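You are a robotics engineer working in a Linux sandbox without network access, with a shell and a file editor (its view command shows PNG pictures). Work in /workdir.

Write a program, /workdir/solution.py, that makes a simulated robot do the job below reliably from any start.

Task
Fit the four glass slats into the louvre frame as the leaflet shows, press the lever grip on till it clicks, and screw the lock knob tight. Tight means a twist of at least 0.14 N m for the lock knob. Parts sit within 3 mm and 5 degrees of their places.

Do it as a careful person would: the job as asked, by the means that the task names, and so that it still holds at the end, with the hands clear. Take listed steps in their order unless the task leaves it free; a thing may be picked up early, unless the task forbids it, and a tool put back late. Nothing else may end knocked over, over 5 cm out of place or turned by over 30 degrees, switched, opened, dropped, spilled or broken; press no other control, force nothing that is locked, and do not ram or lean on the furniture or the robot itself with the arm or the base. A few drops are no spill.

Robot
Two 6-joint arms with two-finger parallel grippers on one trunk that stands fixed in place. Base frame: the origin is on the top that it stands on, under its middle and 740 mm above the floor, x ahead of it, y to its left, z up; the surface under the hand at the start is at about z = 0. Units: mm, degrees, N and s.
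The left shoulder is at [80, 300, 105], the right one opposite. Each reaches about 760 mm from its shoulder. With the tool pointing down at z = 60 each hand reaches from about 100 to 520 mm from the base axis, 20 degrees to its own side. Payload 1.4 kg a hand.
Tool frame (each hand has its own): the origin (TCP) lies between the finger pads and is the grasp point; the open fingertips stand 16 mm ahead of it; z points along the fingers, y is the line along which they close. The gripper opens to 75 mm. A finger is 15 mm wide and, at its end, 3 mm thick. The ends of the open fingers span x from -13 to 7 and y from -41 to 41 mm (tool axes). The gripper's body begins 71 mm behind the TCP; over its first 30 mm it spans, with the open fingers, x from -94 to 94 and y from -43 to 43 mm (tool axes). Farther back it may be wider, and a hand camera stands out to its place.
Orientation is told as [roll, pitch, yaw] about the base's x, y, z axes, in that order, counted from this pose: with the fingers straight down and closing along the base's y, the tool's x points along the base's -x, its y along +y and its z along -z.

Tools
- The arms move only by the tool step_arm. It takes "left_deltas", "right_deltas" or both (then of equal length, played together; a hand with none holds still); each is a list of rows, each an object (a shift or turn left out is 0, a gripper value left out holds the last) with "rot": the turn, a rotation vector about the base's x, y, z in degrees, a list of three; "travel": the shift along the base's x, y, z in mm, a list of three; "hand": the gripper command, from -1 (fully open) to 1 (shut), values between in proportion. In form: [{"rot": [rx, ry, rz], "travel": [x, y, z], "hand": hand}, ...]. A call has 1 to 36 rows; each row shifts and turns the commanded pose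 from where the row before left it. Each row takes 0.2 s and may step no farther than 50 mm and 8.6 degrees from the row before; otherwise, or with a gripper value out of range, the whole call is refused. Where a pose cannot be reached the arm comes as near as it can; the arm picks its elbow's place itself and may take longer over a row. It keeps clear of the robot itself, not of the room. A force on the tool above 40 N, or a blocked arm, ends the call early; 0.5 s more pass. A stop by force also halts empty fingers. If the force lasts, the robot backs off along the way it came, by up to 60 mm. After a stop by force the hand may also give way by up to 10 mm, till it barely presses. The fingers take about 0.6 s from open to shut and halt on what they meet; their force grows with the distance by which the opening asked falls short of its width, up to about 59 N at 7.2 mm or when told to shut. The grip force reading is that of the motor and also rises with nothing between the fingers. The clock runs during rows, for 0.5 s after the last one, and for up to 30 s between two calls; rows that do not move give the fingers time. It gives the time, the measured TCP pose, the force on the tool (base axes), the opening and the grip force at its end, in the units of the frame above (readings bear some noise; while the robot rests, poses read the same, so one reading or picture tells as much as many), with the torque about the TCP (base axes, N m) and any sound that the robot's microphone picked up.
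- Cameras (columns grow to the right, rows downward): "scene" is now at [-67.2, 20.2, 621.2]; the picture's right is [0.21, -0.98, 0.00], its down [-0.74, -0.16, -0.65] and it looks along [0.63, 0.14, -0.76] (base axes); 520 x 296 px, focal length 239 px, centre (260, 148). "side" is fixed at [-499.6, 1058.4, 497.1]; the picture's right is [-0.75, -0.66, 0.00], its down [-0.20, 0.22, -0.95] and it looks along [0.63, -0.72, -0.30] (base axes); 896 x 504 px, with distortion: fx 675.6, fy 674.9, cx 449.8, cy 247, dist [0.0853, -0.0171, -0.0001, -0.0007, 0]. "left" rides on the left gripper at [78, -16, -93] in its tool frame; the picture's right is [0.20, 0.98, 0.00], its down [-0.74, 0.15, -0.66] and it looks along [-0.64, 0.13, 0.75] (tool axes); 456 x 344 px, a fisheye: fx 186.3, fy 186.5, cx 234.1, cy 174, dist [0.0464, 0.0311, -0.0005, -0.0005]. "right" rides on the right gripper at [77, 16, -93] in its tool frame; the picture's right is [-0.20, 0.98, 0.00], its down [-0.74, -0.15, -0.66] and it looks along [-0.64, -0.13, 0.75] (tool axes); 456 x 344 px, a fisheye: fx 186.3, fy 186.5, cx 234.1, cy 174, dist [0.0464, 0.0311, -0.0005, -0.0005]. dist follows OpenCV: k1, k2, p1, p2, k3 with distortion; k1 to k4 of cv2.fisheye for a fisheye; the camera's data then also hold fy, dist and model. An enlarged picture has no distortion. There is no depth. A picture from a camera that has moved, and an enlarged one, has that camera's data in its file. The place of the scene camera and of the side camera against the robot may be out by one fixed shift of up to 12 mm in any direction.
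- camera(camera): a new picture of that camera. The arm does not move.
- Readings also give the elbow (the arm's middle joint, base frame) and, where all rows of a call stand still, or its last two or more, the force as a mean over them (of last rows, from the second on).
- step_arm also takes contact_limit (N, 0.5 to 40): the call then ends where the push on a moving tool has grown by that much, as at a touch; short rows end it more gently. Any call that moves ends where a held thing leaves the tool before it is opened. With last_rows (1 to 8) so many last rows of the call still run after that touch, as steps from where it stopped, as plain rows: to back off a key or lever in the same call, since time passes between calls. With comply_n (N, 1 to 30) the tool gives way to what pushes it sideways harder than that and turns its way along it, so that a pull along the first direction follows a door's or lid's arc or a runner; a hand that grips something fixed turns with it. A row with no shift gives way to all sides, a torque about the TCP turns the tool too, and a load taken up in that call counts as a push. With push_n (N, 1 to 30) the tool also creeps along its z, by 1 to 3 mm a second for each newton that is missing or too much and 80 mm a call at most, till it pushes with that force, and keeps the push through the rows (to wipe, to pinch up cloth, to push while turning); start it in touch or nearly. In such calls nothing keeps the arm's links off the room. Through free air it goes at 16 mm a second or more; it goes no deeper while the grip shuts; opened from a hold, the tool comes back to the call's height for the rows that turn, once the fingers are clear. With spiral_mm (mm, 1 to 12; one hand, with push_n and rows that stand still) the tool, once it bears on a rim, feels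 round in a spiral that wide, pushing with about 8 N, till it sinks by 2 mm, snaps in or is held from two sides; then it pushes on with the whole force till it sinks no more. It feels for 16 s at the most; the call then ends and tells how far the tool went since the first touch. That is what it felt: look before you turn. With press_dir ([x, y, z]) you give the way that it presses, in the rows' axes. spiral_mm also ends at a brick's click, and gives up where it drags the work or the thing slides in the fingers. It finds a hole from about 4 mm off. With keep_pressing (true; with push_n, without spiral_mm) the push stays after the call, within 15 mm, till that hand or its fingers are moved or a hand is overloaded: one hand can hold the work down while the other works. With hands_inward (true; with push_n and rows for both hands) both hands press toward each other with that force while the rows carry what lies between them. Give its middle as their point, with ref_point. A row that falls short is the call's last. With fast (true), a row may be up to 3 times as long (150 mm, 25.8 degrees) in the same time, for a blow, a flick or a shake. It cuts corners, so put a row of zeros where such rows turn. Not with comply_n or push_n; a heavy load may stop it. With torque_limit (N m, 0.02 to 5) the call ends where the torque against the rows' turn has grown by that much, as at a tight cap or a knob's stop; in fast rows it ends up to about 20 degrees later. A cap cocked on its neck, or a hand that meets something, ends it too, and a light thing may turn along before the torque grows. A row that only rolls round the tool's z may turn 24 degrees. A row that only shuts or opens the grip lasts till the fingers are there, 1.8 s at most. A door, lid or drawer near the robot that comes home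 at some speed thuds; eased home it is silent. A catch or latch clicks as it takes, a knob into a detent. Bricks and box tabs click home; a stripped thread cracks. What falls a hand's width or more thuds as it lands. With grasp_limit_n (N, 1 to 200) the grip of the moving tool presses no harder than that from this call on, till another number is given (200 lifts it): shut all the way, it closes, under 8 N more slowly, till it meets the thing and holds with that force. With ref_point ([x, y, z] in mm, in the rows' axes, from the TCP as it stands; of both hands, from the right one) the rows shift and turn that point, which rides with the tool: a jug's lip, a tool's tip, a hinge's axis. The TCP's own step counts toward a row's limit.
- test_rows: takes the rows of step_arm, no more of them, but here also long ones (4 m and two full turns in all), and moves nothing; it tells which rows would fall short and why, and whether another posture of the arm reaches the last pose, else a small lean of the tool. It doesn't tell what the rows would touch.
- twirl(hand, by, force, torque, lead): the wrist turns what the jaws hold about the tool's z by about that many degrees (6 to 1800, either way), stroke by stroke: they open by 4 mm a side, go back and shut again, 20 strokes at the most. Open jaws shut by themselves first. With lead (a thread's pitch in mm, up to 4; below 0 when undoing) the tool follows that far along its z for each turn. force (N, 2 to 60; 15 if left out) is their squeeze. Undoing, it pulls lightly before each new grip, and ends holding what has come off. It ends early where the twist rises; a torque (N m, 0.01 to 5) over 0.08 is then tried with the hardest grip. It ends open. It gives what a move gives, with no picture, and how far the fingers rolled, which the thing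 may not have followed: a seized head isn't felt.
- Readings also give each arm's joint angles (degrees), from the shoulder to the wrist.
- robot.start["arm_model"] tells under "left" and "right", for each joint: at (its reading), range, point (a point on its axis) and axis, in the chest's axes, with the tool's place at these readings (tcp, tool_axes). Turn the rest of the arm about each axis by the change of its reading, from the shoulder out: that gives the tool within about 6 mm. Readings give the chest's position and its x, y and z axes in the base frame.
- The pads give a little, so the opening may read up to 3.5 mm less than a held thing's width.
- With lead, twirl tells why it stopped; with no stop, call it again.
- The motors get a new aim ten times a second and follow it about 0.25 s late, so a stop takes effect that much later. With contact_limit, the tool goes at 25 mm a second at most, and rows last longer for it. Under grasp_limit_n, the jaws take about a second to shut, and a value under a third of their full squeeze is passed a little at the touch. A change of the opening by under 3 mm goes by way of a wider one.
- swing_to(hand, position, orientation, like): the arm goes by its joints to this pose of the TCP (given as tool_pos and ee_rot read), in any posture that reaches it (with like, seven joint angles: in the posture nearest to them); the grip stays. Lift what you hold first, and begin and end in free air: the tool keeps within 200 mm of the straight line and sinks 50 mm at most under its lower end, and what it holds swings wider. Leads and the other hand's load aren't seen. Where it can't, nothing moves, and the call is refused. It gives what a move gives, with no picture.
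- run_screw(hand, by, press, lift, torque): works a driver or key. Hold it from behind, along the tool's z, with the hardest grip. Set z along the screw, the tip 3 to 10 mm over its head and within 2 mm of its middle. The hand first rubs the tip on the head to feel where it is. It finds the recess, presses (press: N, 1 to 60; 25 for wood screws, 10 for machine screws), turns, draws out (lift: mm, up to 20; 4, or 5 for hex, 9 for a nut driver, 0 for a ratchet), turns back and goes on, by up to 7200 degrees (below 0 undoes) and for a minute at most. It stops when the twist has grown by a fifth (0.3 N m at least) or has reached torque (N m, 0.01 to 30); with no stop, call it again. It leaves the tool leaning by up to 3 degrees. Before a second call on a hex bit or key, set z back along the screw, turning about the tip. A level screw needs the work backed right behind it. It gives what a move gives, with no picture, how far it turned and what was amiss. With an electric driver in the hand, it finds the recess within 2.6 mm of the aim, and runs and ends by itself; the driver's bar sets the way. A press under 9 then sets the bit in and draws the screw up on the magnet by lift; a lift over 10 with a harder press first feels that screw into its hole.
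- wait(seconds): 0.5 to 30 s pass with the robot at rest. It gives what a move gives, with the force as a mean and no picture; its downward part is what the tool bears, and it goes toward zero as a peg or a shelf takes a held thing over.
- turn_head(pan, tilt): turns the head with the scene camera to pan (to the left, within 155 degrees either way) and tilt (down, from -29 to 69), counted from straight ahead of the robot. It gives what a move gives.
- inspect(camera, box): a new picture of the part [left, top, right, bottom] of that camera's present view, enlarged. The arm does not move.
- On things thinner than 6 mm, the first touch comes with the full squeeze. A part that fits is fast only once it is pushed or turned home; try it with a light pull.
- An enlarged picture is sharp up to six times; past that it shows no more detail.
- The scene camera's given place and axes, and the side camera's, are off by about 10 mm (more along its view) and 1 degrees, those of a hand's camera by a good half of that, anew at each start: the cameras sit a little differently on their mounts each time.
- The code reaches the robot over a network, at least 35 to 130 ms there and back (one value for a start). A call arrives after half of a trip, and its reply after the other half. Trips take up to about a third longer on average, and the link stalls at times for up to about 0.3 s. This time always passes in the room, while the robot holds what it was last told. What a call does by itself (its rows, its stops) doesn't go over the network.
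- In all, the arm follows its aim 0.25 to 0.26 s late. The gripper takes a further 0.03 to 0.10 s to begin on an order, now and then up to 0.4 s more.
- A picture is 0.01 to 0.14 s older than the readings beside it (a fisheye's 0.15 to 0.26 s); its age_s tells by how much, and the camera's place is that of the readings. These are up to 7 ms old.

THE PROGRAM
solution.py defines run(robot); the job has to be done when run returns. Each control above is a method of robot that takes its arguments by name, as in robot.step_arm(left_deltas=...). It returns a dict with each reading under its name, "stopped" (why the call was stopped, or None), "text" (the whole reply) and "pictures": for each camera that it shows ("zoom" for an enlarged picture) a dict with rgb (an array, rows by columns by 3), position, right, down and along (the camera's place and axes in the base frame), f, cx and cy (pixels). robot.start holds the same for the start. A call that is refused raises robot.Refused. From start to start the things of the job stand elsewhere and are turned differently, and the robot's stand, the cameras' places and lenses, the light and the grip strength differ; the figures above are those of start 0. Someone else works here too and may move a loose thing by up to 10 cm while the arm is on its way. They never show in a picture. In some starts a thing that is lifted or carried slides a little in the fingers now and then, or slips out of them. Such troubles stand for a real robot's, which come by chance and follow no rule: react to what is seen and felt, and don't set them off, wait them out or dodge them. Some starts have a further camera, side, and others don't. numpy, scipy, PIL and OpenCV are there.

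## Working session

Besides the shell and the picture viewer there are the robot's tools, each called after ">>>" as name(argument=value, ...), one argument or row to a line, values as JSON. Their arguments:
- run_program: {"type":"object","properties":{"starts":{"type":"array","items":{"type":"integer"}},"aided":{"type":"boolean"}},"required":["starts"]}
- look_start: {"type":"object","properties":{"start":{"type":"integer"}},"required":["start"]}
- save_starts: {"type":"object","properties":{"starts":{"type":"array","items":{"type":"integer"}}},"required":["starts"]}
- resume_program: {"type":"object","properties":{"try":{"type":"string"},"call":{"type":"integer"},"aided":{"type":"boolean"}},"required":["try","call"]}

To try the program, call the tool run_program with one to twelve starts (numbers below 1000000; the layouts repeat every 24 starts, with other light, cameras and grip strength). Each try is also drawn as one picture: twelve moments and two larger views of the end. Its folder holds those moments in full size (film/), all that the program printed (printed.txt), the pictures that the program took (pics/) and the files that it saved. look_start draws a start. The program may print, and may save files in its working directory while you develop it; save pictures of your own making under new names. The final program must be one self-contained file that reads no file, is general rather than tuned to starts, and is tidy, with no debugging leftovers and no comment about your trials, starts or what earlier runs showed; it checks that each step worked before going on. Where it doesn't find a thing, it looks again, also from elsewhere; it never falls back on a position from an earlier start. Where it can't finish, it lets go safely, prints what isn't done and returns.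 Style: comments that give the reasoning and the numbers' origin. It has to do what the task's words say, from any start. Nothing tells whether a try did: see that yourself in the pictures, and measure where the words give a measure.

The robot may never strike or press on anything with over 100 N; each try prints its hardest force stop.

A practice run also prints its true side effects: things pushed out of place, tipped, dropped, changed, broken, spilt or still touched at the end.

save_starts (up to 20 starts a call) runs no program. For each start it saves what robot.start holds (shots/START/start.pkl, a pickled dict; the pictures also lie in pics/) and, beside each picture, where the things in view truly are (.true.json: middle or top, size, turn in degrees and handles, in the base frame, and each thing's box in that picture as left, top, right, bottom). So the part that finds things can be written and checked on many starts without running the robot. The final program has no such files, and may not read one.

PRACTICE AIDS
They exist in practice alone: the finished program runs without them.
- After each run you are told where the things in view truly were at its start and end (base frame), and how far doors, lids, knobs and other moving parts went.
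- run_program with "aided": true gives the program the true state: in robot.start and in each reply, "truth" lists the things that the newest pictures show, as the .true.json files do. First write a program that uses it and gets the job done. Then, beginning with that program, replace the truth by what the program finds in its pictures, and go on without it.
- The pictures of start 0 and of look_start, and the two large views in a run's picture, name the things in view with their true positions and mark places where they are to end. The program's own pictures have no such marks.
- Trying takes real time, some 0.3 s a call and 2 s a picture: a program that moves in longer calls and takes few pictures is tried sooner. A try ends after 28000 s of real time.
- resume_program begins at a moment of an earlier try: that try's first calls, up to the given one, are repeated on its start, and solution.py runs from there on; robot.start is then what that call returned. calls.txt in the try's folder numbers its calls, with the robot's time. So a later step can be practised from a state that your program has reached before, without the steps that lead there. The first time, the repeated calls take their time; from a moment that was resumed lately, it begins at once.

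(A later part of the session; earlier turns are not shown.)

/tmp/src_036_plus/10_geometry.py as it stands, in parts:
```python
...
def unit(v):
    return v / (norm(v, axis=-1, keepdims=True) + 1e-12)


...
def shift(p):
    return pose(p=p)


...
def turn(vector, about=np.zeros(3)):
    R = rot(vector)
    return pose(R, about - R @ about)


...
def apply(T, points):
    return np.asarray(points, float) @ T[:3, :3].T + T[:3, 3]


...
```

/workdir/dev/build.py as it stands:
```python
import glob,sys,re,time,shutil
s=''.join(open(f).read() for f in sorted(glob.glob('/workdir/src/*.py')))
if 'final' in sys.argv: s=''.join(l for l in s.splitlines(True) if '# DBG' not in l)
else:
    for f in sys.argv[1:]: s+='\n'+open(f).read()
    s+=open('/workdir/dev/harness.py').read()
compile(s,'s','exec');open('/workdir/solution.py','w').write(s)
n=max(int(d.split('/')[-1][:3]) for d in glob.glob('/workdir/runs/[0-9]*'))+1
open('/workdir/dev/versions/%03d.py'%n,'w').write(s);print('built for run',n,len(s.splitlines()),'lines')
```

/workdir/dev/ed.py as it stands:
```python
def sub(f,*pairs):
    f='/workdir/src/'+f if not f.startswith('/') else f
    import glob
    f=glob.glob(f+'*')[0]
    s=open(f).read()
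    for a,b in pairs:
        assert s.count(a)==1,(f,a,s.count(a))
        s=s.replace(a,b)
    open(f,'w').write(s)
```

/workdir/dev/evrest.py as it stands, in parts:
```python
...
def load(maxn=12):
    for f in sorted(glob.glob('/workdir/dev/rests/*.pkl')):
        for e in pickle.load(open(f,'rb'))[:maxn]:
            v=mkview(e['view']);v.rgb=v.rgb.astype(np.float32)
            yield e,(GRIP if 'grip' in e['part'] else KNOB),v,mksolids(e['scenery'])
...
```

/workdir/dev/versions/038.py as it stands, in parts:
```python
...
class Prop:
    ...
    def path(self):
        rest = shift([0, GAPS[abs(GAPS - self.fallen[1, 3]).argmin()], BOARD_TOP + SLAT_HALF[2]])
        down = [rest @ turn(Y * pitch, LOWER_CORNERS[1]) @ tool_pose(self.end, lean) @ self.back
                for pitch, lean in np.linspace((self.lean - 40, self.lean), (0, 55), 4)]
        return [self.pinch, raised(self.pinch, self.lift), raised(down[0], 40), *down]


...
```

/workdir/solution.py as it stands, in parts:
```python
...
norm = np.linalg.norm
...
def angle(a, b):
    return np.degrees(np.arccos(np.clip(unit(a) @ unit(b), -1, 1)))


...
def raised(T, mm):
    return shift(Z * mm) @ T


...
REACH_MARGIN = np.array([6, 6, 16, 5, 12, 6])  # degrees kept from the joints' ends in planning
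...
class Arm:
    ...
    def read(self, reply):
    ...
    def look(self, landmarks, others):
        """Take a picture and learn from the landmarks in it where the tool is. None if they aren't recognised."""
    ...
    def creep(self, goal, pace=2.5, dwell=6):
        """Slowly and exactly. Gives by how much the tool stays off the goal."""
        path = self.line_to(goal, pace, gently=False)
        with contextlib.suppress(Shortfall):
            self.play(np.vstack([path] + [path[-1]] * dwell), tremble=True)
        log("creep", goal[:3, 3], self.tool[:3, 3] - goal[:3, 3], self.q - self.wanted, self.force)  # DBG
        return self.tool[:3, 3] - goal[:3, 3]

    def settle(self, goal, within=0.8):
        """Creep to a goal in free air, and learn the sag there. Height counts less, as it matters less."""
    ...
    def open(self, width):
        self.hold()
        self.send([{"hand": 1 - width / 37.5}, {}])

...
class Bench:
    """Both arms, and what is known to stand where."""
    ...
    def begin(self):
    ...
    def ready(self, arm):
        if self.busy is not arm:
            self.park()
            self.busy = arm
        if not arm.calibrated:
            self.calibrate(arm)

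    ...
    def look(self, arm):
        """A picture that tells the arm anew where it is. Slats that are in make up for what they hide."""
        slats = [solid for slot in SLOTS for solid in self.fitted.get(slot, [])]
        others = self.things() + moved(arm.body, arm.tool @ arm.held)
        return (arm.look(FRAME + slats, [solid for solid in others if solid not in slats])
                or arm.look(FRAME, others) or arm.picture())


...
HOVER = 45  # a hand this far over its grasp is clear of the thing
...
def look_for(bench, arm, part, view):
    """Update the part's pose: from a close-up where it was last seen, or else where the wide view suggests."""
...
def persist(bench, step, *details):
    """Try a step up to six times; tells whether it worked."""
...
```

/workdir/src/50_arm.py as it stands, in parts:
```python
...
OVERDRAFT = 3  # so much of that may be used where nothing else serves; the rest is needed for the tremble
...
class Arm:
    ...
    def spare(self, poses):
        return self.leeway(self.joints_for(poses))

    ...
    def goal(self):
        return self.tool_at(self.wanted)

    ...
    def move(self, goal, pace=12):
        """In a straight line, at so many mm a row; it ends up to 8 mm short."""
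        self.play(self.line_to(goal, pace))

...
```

```bash
cd /workdir && python3 - <<'E'
import sys; sys.path.insert(0,'dev')
from ed import sub
sub('82',
('''Gives the plan."""
    for _ in range(6):
        if part not in bench.loose:''','''Gives the plan."""
    missed = np.inf  # the place at which it last failed to show
    for _ in range(6):
        if part not in bench.loose:'''),
('''        if look_for(bench, arm, part, bench.look(arm)):
            T = bench.loose[part]
            if norm(T[:3, 3] - planned[:3, 3]) < 9 and angle(T[:3, 2], planned[:3, 2]) < 12:
                arm.creep(raised(T @ grasp, HOVER - 10), pace=4, dwell=2)
                arm.settle(T @ grasp, within=1.2)
                return arm, grasp, rest
''','''        if not look_for(bench, arm, part, bench.look(arm)) and norm(planned[:3, 3] - missed) > 4:
            missed = planned[:3, 3]
            continue
        # If a fresh survey has found it where it was missed, it is only hidden from here.
        T = bench.loose.setdefault(part, planned)
        if norm(T[:3, 3] - planned[:3, 3]) < 9 and angle(T[:3, 2], planned[:3, 2]) < 12:
            arm.creep(raised(T @ grasp, HOVER - 10), pace=4, dwell=2)
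            arm.settle(T @ grasp, within=1.2)
            return arm, grasp, rest
'''))
E
cat > dev/exp15.py <<'E'
# practice only: the knob alone, with the wrist's planning range cut as if its pitch offset were -10 degrees
def run(robot):
    bench = Bench(robot); bench.begin()
    arm = bench.arms[0]; bench.ready(arm)
    e = arm.errors[7:10].sum(); REACH_MARGIN[3] += round(10 + e)
    print('pitch %.1f' % e, REACH_MARGIN)
    print(persist(bench, fit_knob))
    persist(bench, stand_back)
E
python3 dev/build.py dev/exp15.py && python3 -c "import ast;ast.parse(open('solution.py').read())"
```

```text
built for run 60 2065 lines
```

>>> run_program(
  starts=[244,245,251],
  aided=true,
)

```text
start 244: the program ran to its end; ended at 536 s after 237 calls; force stops 0; side effects: none; picture: runs/060_start244/film.png
truly, at the start (base frame, mm): glass slat middle [315.0, 40.0, 62.0], turned -90.0 degrees; glass slat middle [315.0, -3.0, 62.0], turned -90.0 degrees; glass slat middle [315.0, -46.0, 62.0], turned -90.0 degrees; glass slat middle [315.0, -89.0, 62.0], turned -90.0 degrees; lever grip middle [195.0, 564.0, 32.0], turned 35.0 degrees; lock knob middle [338.0, 521.0, 21.0], turned -21.0 degrees; louvre frame middle [315.0, 290.0, 68.0], turned -90.0 degrees; louvre work board middle [335.0, 240.0, 17.0], turned -90.0 degrees; louvre leaflet middle [625.0, 259.0, 133.0], turned -89.0 degrees; canoe work board middle [375.0, 240.0, -189.0], turned 0.0 degrees; stove work board middle [375.0, -140.0, -239.0], turned 0.0 degrees
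truly, at the end (base frame, mm): glass slat middle [315.0, 40.0, 62.0], turned -90.0 degrees; glass slat middle [315.0, -3.0, 62.0], turned -90.0 degrees; glass slat middle [315.0, -46.0, 62.0], turned -90.0 degrees; glass slat middle [315.0, -89.0, 62.0], turned -90.0 degrees; lever grip middle [195.0, 564.0, 32.0], turned 35.0 degrees; lock knob middle [202.0, 201.0, 94.0], turned -121.0 degrees; louvre frame middle [315.0, 290.0, 68.0], turned -90.0 degrees; louvre work board middle [335.0, 240.0, 17.0], turned -90.0 degrees
pitch -3.0 [ 6  6 16 12 12  6]
Trouble: the left arm stopped in row 13 (left hand): the held thing left the tool; the commanded pose is now the measured one
True
Trouble: the left arm has no clear way

start 245: the program ran to its end; ended at 754 s after 407 calls; force stops 0; side effects: none; picture: runs/060_start245/film.png
truly, at the start (base frame, mm): glass slat middle [365.0, -160.0, 62.0], turned -90.0 degrees; glass slat middle [365.0, -203.0, 62.0], turned -90.0 degrees; glass slat middle [365.0, -246.0, 62.0], turned -90.0 degrees; glass slat middle [365.0, -292.0, 62.0], turned -90.0 degrees; lever grip middle [338.0, 415.0, 20.0], turned 159.0 degrees; lock knob middle [277.0, 427.0, 9.0], turned 122.0 degrees; louvre work board middle [385.0, 40.0, 17.0], turned -90.0 degrees; louvre frame middle [365.0, 90.0, 68.0], turned -90.0 degrees; louvre leaflet middle [675.0, 64.0, 133.0], turned -91.0 degrees
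truly, at the end (base frame, mm): glass slat middle [365.0, -160.0, 62.0], turned -90.0 degrees; glass slat middle [365.0, -203.0, 62.0], turned -90.0 degrees; glass slat middle [365.0, -246.0, 62.0], turned -90.0 degrees; glass slat middle [365.0, -288.0, 62.0], turned -90.0 degrees; lever grip middle [338.0, 415.0, 20.0], turned 159.0 degrees; lock knob middle [251.0, 2.0, 94.0], turned -18.0 degrees
pitch 4.5 [ 6  6 16 20 12  6]
True

start 251: the program ran to its end; ended at 560 s after 256 calls; force stops 0; side effects: none; picture: runs/060_start251/film.png
truly, at the start (base frame, mm): glass slat middle [315.0, -160.0, 62.0], turned -90.0 degrees; glass slat middle [315.0, -203.0, 62.0], turned -90.0 degrees; glass slat middle [314.0, -246.0, 62.0], turned -90.0 degrees; glass slat middle [315.0, -291.0, 62.0], turned -90.0 degrees; lever grip middle [405.0, 418.0, 20.0], turned -179.0 degrees; lock knob middle [195.0, 355.0, 21.0], turned -49.0 degrees; louvre frame middle [315.0, 90.0, 68.0], turned -90.0 degrees; louvre work board middle [335.0, 40.0, 17.0], turned -90.0 degrees; louvre leaflet middle [615.0, 40.0, 133.0], turned -90.0 degrees; stove work board middle [375.0, -340.0, -239.0], turned 0.0 degrees; tambi press work board middle [375.0, 420.0, -235.0], turned 0.0 degrees; canoe work board middle [375.0, 40.0, -189.0], turned 0.0 degrees
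truly, at the end (base frame, mm): glass slat middle [315.0, -160.0, 62.0], turned -90.0 degrees; glass slat middle [315.0, -203.0, 62.0], turned -90.0 degrees; glass slat middle [314.0, -246.0, 62.0], turned -90.0 degrees; glass slat middle [315.0, -289.0, 62.0], turned -90.0 degrees; lever grip middle [405.0, 418.0, 20.0], turned -179.0 degrees; lock knob middle [203.0, 0.0, 94.0], turned -179.0 degrees
pitch 3.9 [ 6  6 16 19 12  6]
True
Trouble: the left arm has no clear way
Trouble: the left arm has no clear way
```

```bash
cd /workdir && dev/g 060_start244 'plan\|TROUBLE\|seen\|width\|strokes\|mouth' 60 220; echo; tail -22 runs/060_start251/printed.txt | cut -c1-220; ls runs/060_start251; dev/g 060_start251 '.' 2000 200 | tail -40
```

```text
21 seen lever grip [-120.1 275.7 32.2] 0.0 TRUE [-120. 274. 32.] tilt 0 yaw 35.0
22 seen lock knob [23.6 230.8 21.2] 0.0 TRUE [23. 231. 21.] tilt 0 yaw -21.0
22 plan lock knob left 12.0 [-38.1 21.5 99.7 53.9 100.0 48.6] None
32 seen lock knob [23.5 231.3 21.1] 0.0 TRUE [23. 231. 21.] tilt 0 yaw -21.0
32 plan lock knob left 12.0 [-37.8 21.0 99.7 54.1 100.3 48.8] None
41 width 26.3 49.80
63 mouth [-0.8 0.0 7.0]
63 strokes 47.6 -112.3 -10.38
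124 TROUBLE fit_knob Trouble('the left arm stopped in row 13 (left hand): the held thing left the tool; the commanded pose is now the measured one')
134 strokes 47.6 -112.3 -10.08
232 TROUBLE stand_back Trouble('the left arm has no clear way')

pitch 3.9 [ 6  6 16 19 12  6]
True
Trouble: the left arm has no clear way
Trouble: the left arm has no clear way
calls.txt
film
film.png
log.txt
pics
printed.txt
rec.pkl
solution.py
207 stroke -179.9 [0.2 -0.2 0.7] [0.3 -1.2 1.3] [-0.0 -0.0 0.0] 27.2 0.71
209 look left [-0.2 -0.1 -0.0 -0.0 0.0 -0.0] 0.8 348 [0.3 0.2 0.1 0.1 0.1 0.0]
210 near lock knob [-112.8 -89.2 95.0] [0.3 -0.2 0.2 0.0 -0.0 -0.0] 0.9 133 [0.2 0.0 0.3 0.5 0.4 0.6] TRUE [-112. -90. 94.] tilt 0 yaw -122.0
213 stroke -104.9 [0.3 -0.2 0.8] [-0.3 -3.8 3.5] [0.0 -0.0 0.0] 26.4 1.03
214 stroke -119.9 [0.3 -0.2 0.8] [-1.3 -2.1 2.4] [-0.1 -0.1 0.0] 26.0 1.43
215 stroke -134.9 [0.3 -0.2 0.8] [-1.5 -2.7 4.2] [0.0 -0.0 0.2] 26.0 1.92
217 look left [-0.0 0.0 0.1 -0.0 0.1 0.0] 0.7 216 [0.2 0.2 0.1 0.1 0.0 0.0]
218 near lock knob [-112.8 -88.8 95.1] [0.3 0.1 0.3 -0.0 0.1 0. ] 0.9 135 [0.1 0.2 0.3 0.4 0.5 0.6] TRUE [-113. -90. 94.] tilt 0 yaw -167.0
220 creep [-112.8 -88.8 108.1] [0.5 -0.1 0.5] [-0.2 -0.1 0.0 -0.1 -0.2 -0.0] [0.5 0.1 -0.6]
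222 bear (0, 0, 0) [-0. -0. -0.5] [-113.3 -88.8 108.4] -61.5 [-0.1 1.4 -2.9] [-0.2 -0.1 0.2]
223 bear (0, 0, 0) [-0. -0. -0.5] [-113.4 -89.2 108.5] -62.9 [1.2 0.1 0. ] [-0.0 -0.0 0.2]
224 bear (0, 0, 0) [-0. -0. -0.6] [-113.3 -89.3 108.5] -64.3 [-0.6 0.3 -0.9] [-0.3 -0.1 0.2]
225 bear (0, 0, 0) [-0. -0. -0.6] [-113.3 -89.3 108.4] -65.8 [-1.2 2.1 0.3] [-0.3 -0.1 0.2]
226 bear (0, 0, 0) [-0. -0. -0.7] [-113.3 -89.6 108.5] -67.3 [0.7 1.1 0.4] [-0.4 -0.2 0.3]
227 bear (0, 0, 0) [-0. -0. -0.7] [-112.8 -89.5 108.4] -69.3 [-1.2 1.5 0.1] [-0.5 -0.2 0.2]
228 bear (0, 0, 0) [-0. -0. -0.8] [-113.1 -89.8 108.5 ] -71.3 [-0.5 1.4 -0.1] [-0.5 -0.2 0.2]
229 bear (0, 0, 0) [-0. -0. -0.8] [-113.2 -89.8 108.3] -71.7 [-1.1 1.6 0.1] [-0.4 -0.3 0.6 ]
230 bear (0, 0, 0) (0, 0, 0) [-112.7 -89.1 108.4] -71.4 [-1.3 0.9 0.1] [-0.3 -0.2 0.0]
232 creep [-112.7 -89.1 108.4] [0.5 -0.4 0.5] [-0.0 0.2 -0.4 0.2 0.0 0.0] [-0.7 -0.3 0.3]
233 look left [0.1 -0.1 -0.3 -0.0 0.0 0.0] 0.8 271 [0.2 0.2 0.1 0.1 0.0 0.0]
234 near lock knob [-112.8 -88.8 95.0] [0.3 0.1 -0.0 -0.0 0.1 -0.0] 0.9 136 [0.2 0.1 0.3 0.4 0.4 0.6] TRUE [-113. -89. 94.] tilt 0 yaw -179.0
235 creep [-112.2 -89.1 108.7] [0.9 0.0 1.1] [-0.1 0.2 -0.5 0.4 0.0 0.1] [0.1 -1.2 -0.7]
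236 creep [-112.2 -89.1 108.7] [0.5 -0.2 1.1] [-0.0 0.2 -0.5 0.4 0.0 0.1] [0.2 -1.6 -0.4]
237 creep [-112.2 -89.1 108.7] [0.8 -1.3 1.2] [-0.0 0.2 -0.6 0.2 0.0 0.1] [1.2 -2.4 1.1]
238 creep [-112.2 -89.1 108.7] [0.7 -0.7 -0.2] [-0.0 0.2 -0.3 0.0 0.0 0.1] [0. -2.7 0.6]
239 creep [-112.2 -89.1 108.7] [0.5 -0.5 -0.3] [-0.0 0.3 -0.3 0.1 0.0 0.1] [-0.2 -0.7 -0.5]
240 creep [-112.2 -89.1 108.7] [0.5 -0.7 0.4 ] [-0.0 0.3 -0.5 0.3 0.0 0.1] [0.7 -2.8 0. ]
240 TROUBLE stand_back Trouble('the left arm has no clear way')
241 bear (0, 0, 0) (0, 0, 0) [-111.0 -89.7 109.4] -71.3 [0.1 -0.6 0.6] [0.0 0. 0. ]
243 creep [-111.0 -89.7 109.4] [0.1 -0.1 0.5] [-0.0 0.1 -0.3 0.2 0.0 0.0] [-0.2 -0.9 -0.1]
244 creep [-111.0 -89.7 109.4] [-0.0 0.1 0.7 ] [0.0 0.1 -0.3 0.3 0.0 0.1] [0.7 -0.5 -0.6]
245 creep [-111.0 -89.7 109.4] [0.3 0.0 1.0] [-0.0 0.2 -0.5 0.4 0.0 0.1] [0. -0.8 -0.6]
246 creep [-111.0 -89.7 109.4] [0.0 -0.2 1.0] [0.0 0.2 -0.4 0.4 0.1 0.1] [0.4 -1.7 0.6]
247 creep [-111.0 -89.7 109.4] [0.4 -0.0 0.9] [-0.0 0.2 -0.4 0.4 0.0 0.1] [-0.7 -0.6 -0.2]
248 creep [-111.0 -89.7 109.4] [0.5 -0.0 0.8 ] [-0.0 0.2 -0.4 0.3 0.0 0.1] [-0.2 0.8 -0.6]
249 creep [-111.0 -89.7 109.4] [0.6 -0.0 0.7] [-0.1 0.2 -0.4 0.3 0. 0.1] [-0.1 0. 0.8]
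249 TROUBLE stand_back Trouble('the left arm has no clear way')
250 bear (0, 0, 0) (0, 0, 0) [-110.3 -90.3 110.5] -71.1 [-0.1 -0.1 0.4] [0.0 -0.0 0.0]
252 creep [-110.3 -90.3 110.5] [0.1 -0.4 0.5] [-0.0 0.2 -0.4 0.2 -0. 0.1] [0.2 -0.1 0.2]
256 frame [314.0 92.1 -23.3] 0.84
```

```bash
cd /workdir && dev/g 060_start244 '.' 2000 200 | awk '$1>=108 && $1<=136'; sed -n 118,128p runs/060_start244/calls.txt | cut -c1-260; grep -n "def turn" -A6 src/10*; grep -n "def release" -A14 src/*
```

```text
111 stroke -32.3 [0.1 0.3 3.4] [0.2 -2.3 0.4] [0.1 -0.0 0.0] 25.9 1.00
112 stroke -112.3 [0.1 0.3 3.4] [-1.7 -2.4 -0.1] [-0.1 -0.1 0.0] 25.9 0.81
116 stroke -32.3 [0.1 0.3 2.9] [-0.4 -2.4 -0.2] [0.2 -0.1 0.0] 25.9 0.57
117 stroke -112.3 [0.1 0.3 2.9] [-1.6 -2.6 -0.1] [-0.0 -0.1 0.0] 25.9 0.41
119 look left [-0.2 0.0 0.3 -0.0 -0.0 0.0] 0.8 337 [0.2 0.3 0.2 0.0 0.0 0.0]
120 near lock knob [-113.0 -88.7 97.2] [0.1 0.3 0.2 -0.0 0.0 -0.0] 0.9 135 [0.1 0.3 0.3 0.4 0.5 0.6] TRUE [-113. -89. 97.] tilt 0 yaw -4.0
123 TEXT step_arm stopped in row 13 (left hand): the held thing left the tool; the commanded pose is now the measured one
124 TROUBLE fit_knob Trouble('the left arm stopped in row 13 (left hand): the held thing left the tool; the commanded pose is now the measured one')
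125 bear (0, 0, 0) (0, 0, 0) [-95.3 -92.0 111.8 ] 18.6 [0.1 0.8 0. ] [-0.0 0.0 -0.0]
127 creep [-95.3 -92.0 139.9] [1.6 0.1 1.9] [-0.2 -0.3 -0.2 -0.2 -0.0 -0.1] [0.5 0. -0.5]
130 creep [-115.2 -88.6 132.7] [-0.7 -0.5 -0.4] [0.2 0.1 0.0 0.0 0.1 0.3] [1. -0.2 -0.3]
131 look left [0.2 0.9 0.8 -0.2 -0.0 0.1] 0.8 490 [0.3 0.3 0.2 0.0 0.0 0.0]
132 near lock knob [-113.7 -89.0 97.1] [-0.5 -0.0 0.1 -0.0 -0.1 -0.0] 0.9 137 [0.3 0.0 0.3 0.4 0.4 0.6] TRUE [-113. -89. 96.] tilt 0 yaw -47.0
133 creep [-115.7 -88.6 109.9] [0.4 -0.4 0.5] [0.0 0.0 -0.1 0. -0.0 -0.0] [0.8 -1.2 0.6]
134 strokes 47.6 -112.3 -10.08
135 bear (0, 0, 0) (0, 0, 0) [-115.2 -89.0 110.6] 20.0 [0.4 -0.4 -0.3] [-0.1 0.0 0.0]
118 294.2 s step_arm
119 294.2 s camera
120 294.5 s inspect
121 301.8 s step_arm
122 303.9 s step_arm
123 306.9 s step_arm
124 307.6 s swing_to
125 310.0 s step_arm
126 311.1 s step_arm
127 313.3 s step_arm
128 314.5 s step_arm
72:def turn(vector, about=np.zeros(3)):
73-    R = rot(vector)
74-    return pose(R, about - R @ about)
75-
76-
77-def inv(T):
78-    return pose(T[:3, :3].T, -T[:3, :3].T @ T[:3, 3])
src/70_slats.py:173:def release(arm, width, height):
src/70_slats.py-174-    """Take the strain out of the arm, open and rise."""
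src/70_slats.py-175-    arm.hold()
src/70_slats.py-176-    with contextlib.suppress(Trouble):
src/70_slats.py-177-        arm.bear()
src/70_slats.py-178-    arm.open(width)
src/70_slats.py-179-    arm.rise(height)
src/70_slats.py-180-
src/70_slats.py-181-
src/70_slats.py-182-def leave_slat(arm, place):
src/70_slats.py-183-    release(arm, SLAT_OPENING, over_edge(place, arm.tool) + 6)
src/70_slats.py-184-
src/70_slats.py-185-
src/70_slats.py-186-def put_back_slat(bench, arm):
src/70_slats.py-187-    set_in(bench, arm, bench.source, RACK_TOP - BOARD_TOP)
```

```bash
cd /workdir && cat dev/harness.py | head -70; python3 - <<'E'
import pickle, numpy as np
r=pickle.load(open('runs/060_start244/rec.pkl','rb'))
print(type(r), len(r))
for i in range(120,128):
    e=r[i]
    print(i, type(e), (e.keys() if isinstance(e,dict) else [type(x) for x in e]))
    break
E
```

```text
# ======== development harness
import pickle, os, traceback, time as _time
np.set_printoptions(precision=2, suppress=True, linewidth=250)
_S = {'n': 0, 't': 0, 'fit': 0, 'lines': [], 'rec': [], 'truth': {}, 'dir': '.', 'echo': False}
def log(*a):
    s = '%d %.0fs f%d ' % (_S['n'], _S['t'], _S['fit']) + ' '.join('%.2f' % x if isinstance(x, (float, np.floating)) else str(np.array(x)) if isinstance(x, list) else str(x) for x in a)
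    _S['lines'].append(s)
    if _S['echo']: print(s)
def true_of(name, near=None):
    t = _S['truth']
    if near is not None:
        L = [np.array(x['centre']) - np.array(t['louvre frame']['centre']) * [1, 1, 0] for x in _S.get('all', []) if x['name'] == name and 'louvre frame' in t]
        return 'ERR %s' % (near - min(L, key=lambda p: norm(p - near))).round(1) if L else ''
    if name not in t or 'louvre frame' not in t: return ''
    return 'TRUE %s tilt %s yaw %s' % (np.array(t[name]['centre']) - np.array(t['louvre frame']['centre']) * [1, 1, 0], t[name].get('tilt'), t[name].get('yaw'))
_fit = Fit.__init__
def _overlay(self, *a, **k):
    _fit(self, *a, **k); _S['fit'] += 1
    if not _S.get('draw'): return
    lo, hi = _S['draw']
    if not lo <= _S['fit'] <= hi: return
    for n, view in enumerate(self.views):
        sc = 1.5
        im = cv2.resize(np.ascontiguousarray(view.rgb[..., ::-1]).astype(np.uint8), None, fx=sc, fy=sc, interpolation=cv2.INTER_CUBIC)
        o = Outline(view, self.body, self.T, self.others, 5)
        if len(o.points):
            off, lk = o.nearest_edges(2)
            for p, ok in zip(o.pixels, (abs(off) < 1.2) & (lk > .15)):
                cv2.circle(im, tuple(np.round(((p + .5) * sc - .5) * 16).astype(int)), 14, (255, 255, 0) if ok else (255, 0, 255), -1, cv2.LINE_AA, 4)
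        cv2.putText(im, 'call %d sup %.2f' % (_S['n'], self.support), (120, 14), 0, .5, (0, 255, 255), 1)
        cv2.imwrite('%s/f%03d%s.png' % (_S['dir'], _S['fit'], 'bcd'[n - 1] if n else ''), im)
Fit.__init__ = _overlay
class _Rec:
    def __init__(s, r):
        s._r = r; s.start = r.start; s.Refused = r.Refused; s._keep('start', {}, r.start)
    def _keep(s, name, k, r):
        d = dict(r)
        d['pictures'] = {c: {**p, 'rgb': cv2.imencode('.png', np.asarray(p['rgb'], np.uint8))[1]} for c, p in (r.get('pictures') or {}).items()}
        _S['rec'].append((name, k, d))
    def __getattr__(s, name):
        def call(**k):
            r = getattr(s._r, name)(**k); _S['n'] += 1; _S['t'] = r.get('time', _S['t'])
            if not _S['echo']: s._keep(name, k, r)
            _S['all'] = r.get('truth') or []
            for t in r.get('truth') or []: _S['truth'][t['name']] = t
            odd = [l for l in r['text'].split('\n') if not l.startswith(('time', 'left_', 'right_', 'chest', 'head pan', 'left joints', 'right joints'))]
            if odd and name not in ('camera', 'inspect'): log('TEXT', name, ' | '.join(odd))
            return r
        return call
_run = run
def run(robot):
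    try:
        _run(_Rec(robot))
    except Exception:
        log(traceback.format_exc()); print('EXC at call', _S['n'], traceback.format_exc()[-250:])
    finally:
        if not _S['echo']:
            open('log.txt', 'w').write('\n'.join(_S['lines']) + '\n'); pickle.dump(_S['rec'], open('rec.pkl', 'wb'))
<class 'list'> 238
120 <class 'tuple'> [<class 'str'>, <class 'dict'>, <class 'dict'>]
```

```bash
cd /workdir && python3 - <<'E'
import pickle, numpy as np
r=pickle.load(open('runs/060_start244/rec.pkl','rb'))
for i in range(120,128):
    n,k,d=r[i]
    print(i,n,{a:(len(b) if a.endswith('deltas') else b) for a,b in k.items()}, d['left_tool_pos'], d['left_ee_rot'], d['left_joint angles'], d['left_width'], d['left_grip_force'], d['left_ft_force'], d['stopped'])
E
```

```text
Traceback (most recent call last):
  File "<stdin>", line 5, in <module>
KeyError: 'left_tool_pos'
```

```bash
cd /workdir && python3 - <<'E'
import pickle, numpy as np
r=pickle.load(open('runs/060_start244/rec.pkl','rb'))
for i in range(121,128):
    n,k,d=r[i]
    print(i,n,{a:(len(b) if a.endswith('deltas') else b) for a,b in k.items()}, d['left_tool_pos'], d['left_ee_rot'], d['left_joint angles'], d['left_width'], d['left_grip_force'], d['left_ft_force'], d['stopped'])
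for row in r[123][1]['left_deltas']: print(np.round(row['travel'],1), np.round(row['rot'],1))
E
```

```text
121 step_arm {'left_deltas': 33} [206.6, 208.3, 111.4] [2.0, 0.8, 45.1] [19.0, -16.6, 0.0, 122.0, 76.8, 90.1, 64.0] 44.0 0.1 [1.7, -0.6, 0.7] None
122 step_arm {'left_deltas': 2, 'grasp_limit_n': 24} [209.3, 211.7, 110.5] [2.2, -0.6, 45.2] [18.8, -16.7, 0.0, 122.0, 76.4, 91.5, 64.0] 22.9 23.2 [1.0, 1.4, 2.0] None
123 step_arm {'left_deltas': 17} [224.3, 202.5, 109.8] [-0.3, -2.0, -8.4] [26.8, -10.4, 0.0, 117.1, 71.4, 90.4, 18.4] 0.0 39.3 [1.5, -0.7, 0.2] stopped in row 13 (left hand): the held thing left the tool; the commanded pose is now the measured one
124 swing_to {'hand': 'left', 'position': [224.3, 202.5, 109.8], 'orientation': [-0.3, -2.0, -8.4], 'like': [26.8, -10.4, 0.0, 117.1, 71.4, 90.4, 18.4]} [224.0, 202.5, 109.9] [-0.2, -1.9, -8.3] [26.8, -10.4, 0.0, 117.1, 71.5, 90.4, 18.5] 0.0 38.2 [0.7, -0.4, 0.0] None
125 step_arm {'left_deltas': 9} [224.1, 202.7, 110.9] [-0.1, -2.1, -8.2] [27.0, -10.6, 0.0, 117.1, 71.5, 90.5, 18.7] 0.0 37.9 [0.1, 0.8, 0.0] None
126 step_arm {'left_deltas': 2} [224.3, 203.0, 110.9] [-0.2, -2.1, -8.0] [26.8, -10.6, 0.0, 117.1, 71.5, 90.5, 18.8] 28.1 0.1 [-0.7, 0.2, -0.7] None
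127 step_arm {'left_deltas': 8} [226.2, 202.6, 140.8] [-0.4, -2.8, -8.2] [26.7, -10.8, 0.0, 110.3, 77.6, 90.5, 18.5] 28.1 0.0 [0.5, 0.0, -0.5] None
[2.  0.  2.2] [ 1.6  0.8 -5. ]
[-3.3  0.2 -4.9] [-3.7 -1.3 -6. ]
[ 3.8 -0.3  5. ] [ 3.4  1.4 -4.6]
[-3.3  0.6 -4.8] [-3.7 -1.3 -6. ]
[ 3.7 -0.7  5. ] [ 3.4  1.4 -4.6]
[-3.2  0.9 -4.7] [-3.8 -1.3 -6. ]
[ 3.6 -1.   4.9] [ 3.5  1.4 -4.6]
[-3.1  1.2 -4.8] [-3.8 -1.2 -6. ]
[ 3.4 -1.3  5. ] [ 3.6  1.3 -4.6]
[-2.9  1.4 -4.9] [-3.9 -1.1 -6.1]
[ 3.3 -1.6  5.1] [ 3.6  1.2 -4.6]
[-2.8  1.6 -5.1] [-3.9 -1.  -6.1]
[ 3.1 -1.7  5.2] [ 3.7  1.1 -4.6]
[-2.7  1.7 -5.3] [-4.  -0.9 -6.1]
[ 2.9 -1.8  5.5] [ 3.7  1.  -4.6]
[-1.4  1.  -2.8] [-1.9 -0.4 -0.3]
[0. 0. 0.] [0. 0. 0.]
```

```bash
cd /workdir && python3 - <<'E'
import sys; sys.path.insert(0,'dev')
from ed import sub
sub('50',
('''    def rise(self, mm):
        """Straight up, as far as the arm gets."""
        heights = [height for height in np.linspace(0, mm, 9) if self.spare(raised(self.goal, height)) > -OVERDRAFT]
        self.creep(raised(self.goal, max(heights, default=0)), pace=5, dwell=0)
''','''    def leant_out(self, degrees):
        """The goal with the fingers turned away from the shoulder; so the wrist's range lets the hand get higher."""
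        wrist = apply(self.goal, [-44, 0, 0]) - apply(self.base, self.chain.points[0])
        return turn(degrees * unit(np.cross(wrist, Z)), self.goal[:3, 3]) @ self.goal

    def rise(self, mm):
        """Straight up, as far as the arm gets. An empty hand leans a little if that takes it further."""
        starts = [self.goal] if self.body else [self.goal, self.leant_out(7)]
        goals = (raised(start, height) for height in np.linspace(mm, 0, 9) for start in starts)
        self.creep(next((goal for goal in goals if self.spare(goal) > -OVERDRAFT), self.goal), pace=5, dwell=0)
'''))
sub('60',
('''            # A hand may start low among the parts. Straight up it gets only with some lean.
            wrist = apply(arm.goal, [-44, 0, 0]) - arm.chain.points[0]
            outward = turn(20 * unit(np.cross(wrist, Z)), arm.goal[:3, 3])
            arm.move(shift(Z * max(195 - arm.goal[2, 3], 0)) @ outward @ arm.goal)
''','''            arm.move(raised(arm.leant_out(20), max(195 - arm.goal[2, 3], 0)))  # it may start low among the parts
'''))
E
grep -n "def raised" -A4 src/*; grep -n "\.rise(" src/*; python3 dev/build.py dev/exp15.py
```

```text
src/10_geometry.py:68:def raised(T, mm):
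src/10_geometry.py-69-    return shift(Z * mm) @ T
src/10_geometry.py-70-
src/10_geometry.py-71-
src/10_geometry.py-72-def turn(vector, about=np.zeros(3)):
src/50_arm.py:291:                    self.rise(20)
src/70_slats.py:179:    arm.rise(height)
src/75_fallen.py:136:    arm.rise(80)  # clear of the frame's rails
src/82_fetching.py:176:        arm.rise(HOVER)
built for run 61 2068 lines
```

>>> run_program(
  starts=[244,251],
  aided=true,
)

```text
start 244: the program ran to its end; ended at 494 s after 216 calls; force stops 0; side effects: none; picture: runs/061_start244/film.png
truly, at the start (base frame, mm): glass slat middle [315.0, 40.0, 62.0], turned -90.0 degrees; glass slat middle [315.0, -3.0, 62.0], turned -90.0 degrees; glass slat middle [315.0, -46.0, 62.0], turned -90.0 degrees; glass slat middle [315.0, -89.0, 62.0], turned -90.0 degrees; lever grip middle [195.0, 564.0, 32.0], turned 35.0 degrees; lock knob middle [338.0, 521.0, 21.0], turned -21.0 degrees; louvre frame middle [315.0, 290.0, 68.0], turned -90.0 degrees; louvre work board middle [335.0, 240.0, 17.0], turned -90.0 degrees; louvre leaflet middle [625.0, 259.0, 133.0], turned -89.0 degrees; canoe work board middle [375.0, 240.0, -189.0], turned 0.0 degrees; stove work board middle [375.0, -140.0, -239.0], turned 0.0 degrees
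truly, at the end (base frame, mm): glass slat middle [315.0, 40.0, 62.0], turned -90.0 degrees; glass slat middle [315.0, -3.0, 62.0], turned -90.0 degrees; glass slat middle [315.0, -46.0, 62.0], turned -90.0 degrees; glass slat middle [315.0, -89.0, 62.0], turned -90.0 degrees; lever grip middle [195.0, 564.0, 32.0], turned 35.0 degrees; lock knob middle [202.0, 200.0, 94.0], turned -120.0 degrees; louvre frame middle [315.0, 290.0, 68.0], turned -90.0 degrees; louvre work board middle [335.0, 240.0, 17.0], turned -90.0 degrees
pitch -3.0 [ 6  6 16 12 12  6]
True

start 251: the program ran to its end; ended at 542 s after 243 calls; force stops 0; side effects: none; picture: runs/061_start251/film.png
truly, at the start (base frame, mm): glass slat middle [315.0, -160.0, 62.0], turned -90.0 degrees; glass slat middle [315.0, -203.0, 62.0], turned -90.0 degrees; glass slat middle [314.0, -246.0, 62.0], turned -90.0 degrees; glass slat middle [315.0, -291.0, 62.0], turned -90.0 degrees; lever grip middle [405.0, 418.0, 20.0], turned -179.0 degrees; lock knob middle [195.0, 355.0, 21.0], turned -49.0 degrees; louvre frame middle [315.0, 90.0, 68.0], turned -90.0 degrees; louvre work board middle [335.0, 40.0, 17.0], turned -90.0 degrees; louvre leaflet middle [615.0, 40.0, 133.0], turned -90.0 degrees; stove work board middle [375.0, -340.0, -239.0], turned 0.0 degrees; tambi press work board middle [375.0, 420.0, -235.0], turned 0.0 degrees; canoe work board middle [375.0, 40.0, -189.0], turned 0.0 degrees
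truly, at the end (base frame, mm): glass slat middle [315.0, -160.0, 62.0], turned -90.0 degrees; glass slat middle [315.0, -203.0, 62.0], turned -90.0 degrees; glass slat middle [314.0, -245.0, 62.0], turned -90.0 degrees; glass slat middle [315.0, -288.0, 62.0], turned -90.0 degrees; lever grip middle [405.0, 418.0, 20.0], turned -179.0 degrees; lock knob middle [201.0, 2.0, 94.0], turned -179.0 degrees
pitch 3.9 [ 6  6 16 19 12  6]
True
```

```bash
cd /workdir && python3 dev/build.py final && awk 'length>120' solution.py; grep -n "DBG\|log(\|true_of\|open(\"\|pickle\|start [0-9]" solution.py | grep -v "np.log" ; python3 -m pyflakes solution.py 2>&1 | head; python3 - <<'E'
import ast,re
s=open('solution.py').read(); t=ast.parse(s)
names=[n.name for n in ast.walk(t) if isinstance(n,(ast.FunctionDef,ast.ClassDef))]
for n in t.body:
    if isinstance(n,ast.Assign):
        for x in ast.walk(n.targets[0]):
            if isinstance(x,ast.Name): names.append(x.id)
print([n for n in set(names) if len(re.findall(r'\b'+n+r'\b',s))<2])
E
wc solution.py; sed -n 1,40p solution.py; cp solution.py dev/final_062.py
```

```text
built for run 62 1978 lines
python3.13: No module named pyflakes
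[]
 1978 13047 97622 solution.py
"""Assemble the louvre vent: four glass slats, the lever grip and the lock knob.

The arms' readings are some millimetres and degrees off, so every fine move is
steered by the hand camera. Each thing is modelled as a few convex solids whose
outlines are fitted to the edges in a picture. The frame's outline tells where
the camera is, the fingers' where the tool is, and a part's how it lies or is
held. Units: mm, degrees, N.

Unless said otherwise, poses are in "frame axes": the origin lies on the table
under the middle of the louvre frame, x runs along the slats away from the lever,
y to the left of that and z up.
"""
import contextlib
import itertools

import cv2
import numpy as np
from scipy.ndimage import gaussian_filter1d
from scipy.spatial import ConvexHull
from scipy.spatial.transform import Rotation


class Trouble(Exception):
    """A step did not work out; the text says what was seen or felt."""


class Shortfall(Trouble):
    """The robot went only as far as it could without meeting itself."""


# ---------------------------------------------------------------- geometry

X, Y, Z = np.eye(3)
DOWN = np.diag([-1.0, 1.0, -1.0])  # the tool's axes at roll = pitch = yaw = 0
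norm = np.linalg.norm


def unit(v):
    return v / (norm(v, axis=-1, keepdims=True) + 1e-12)
```

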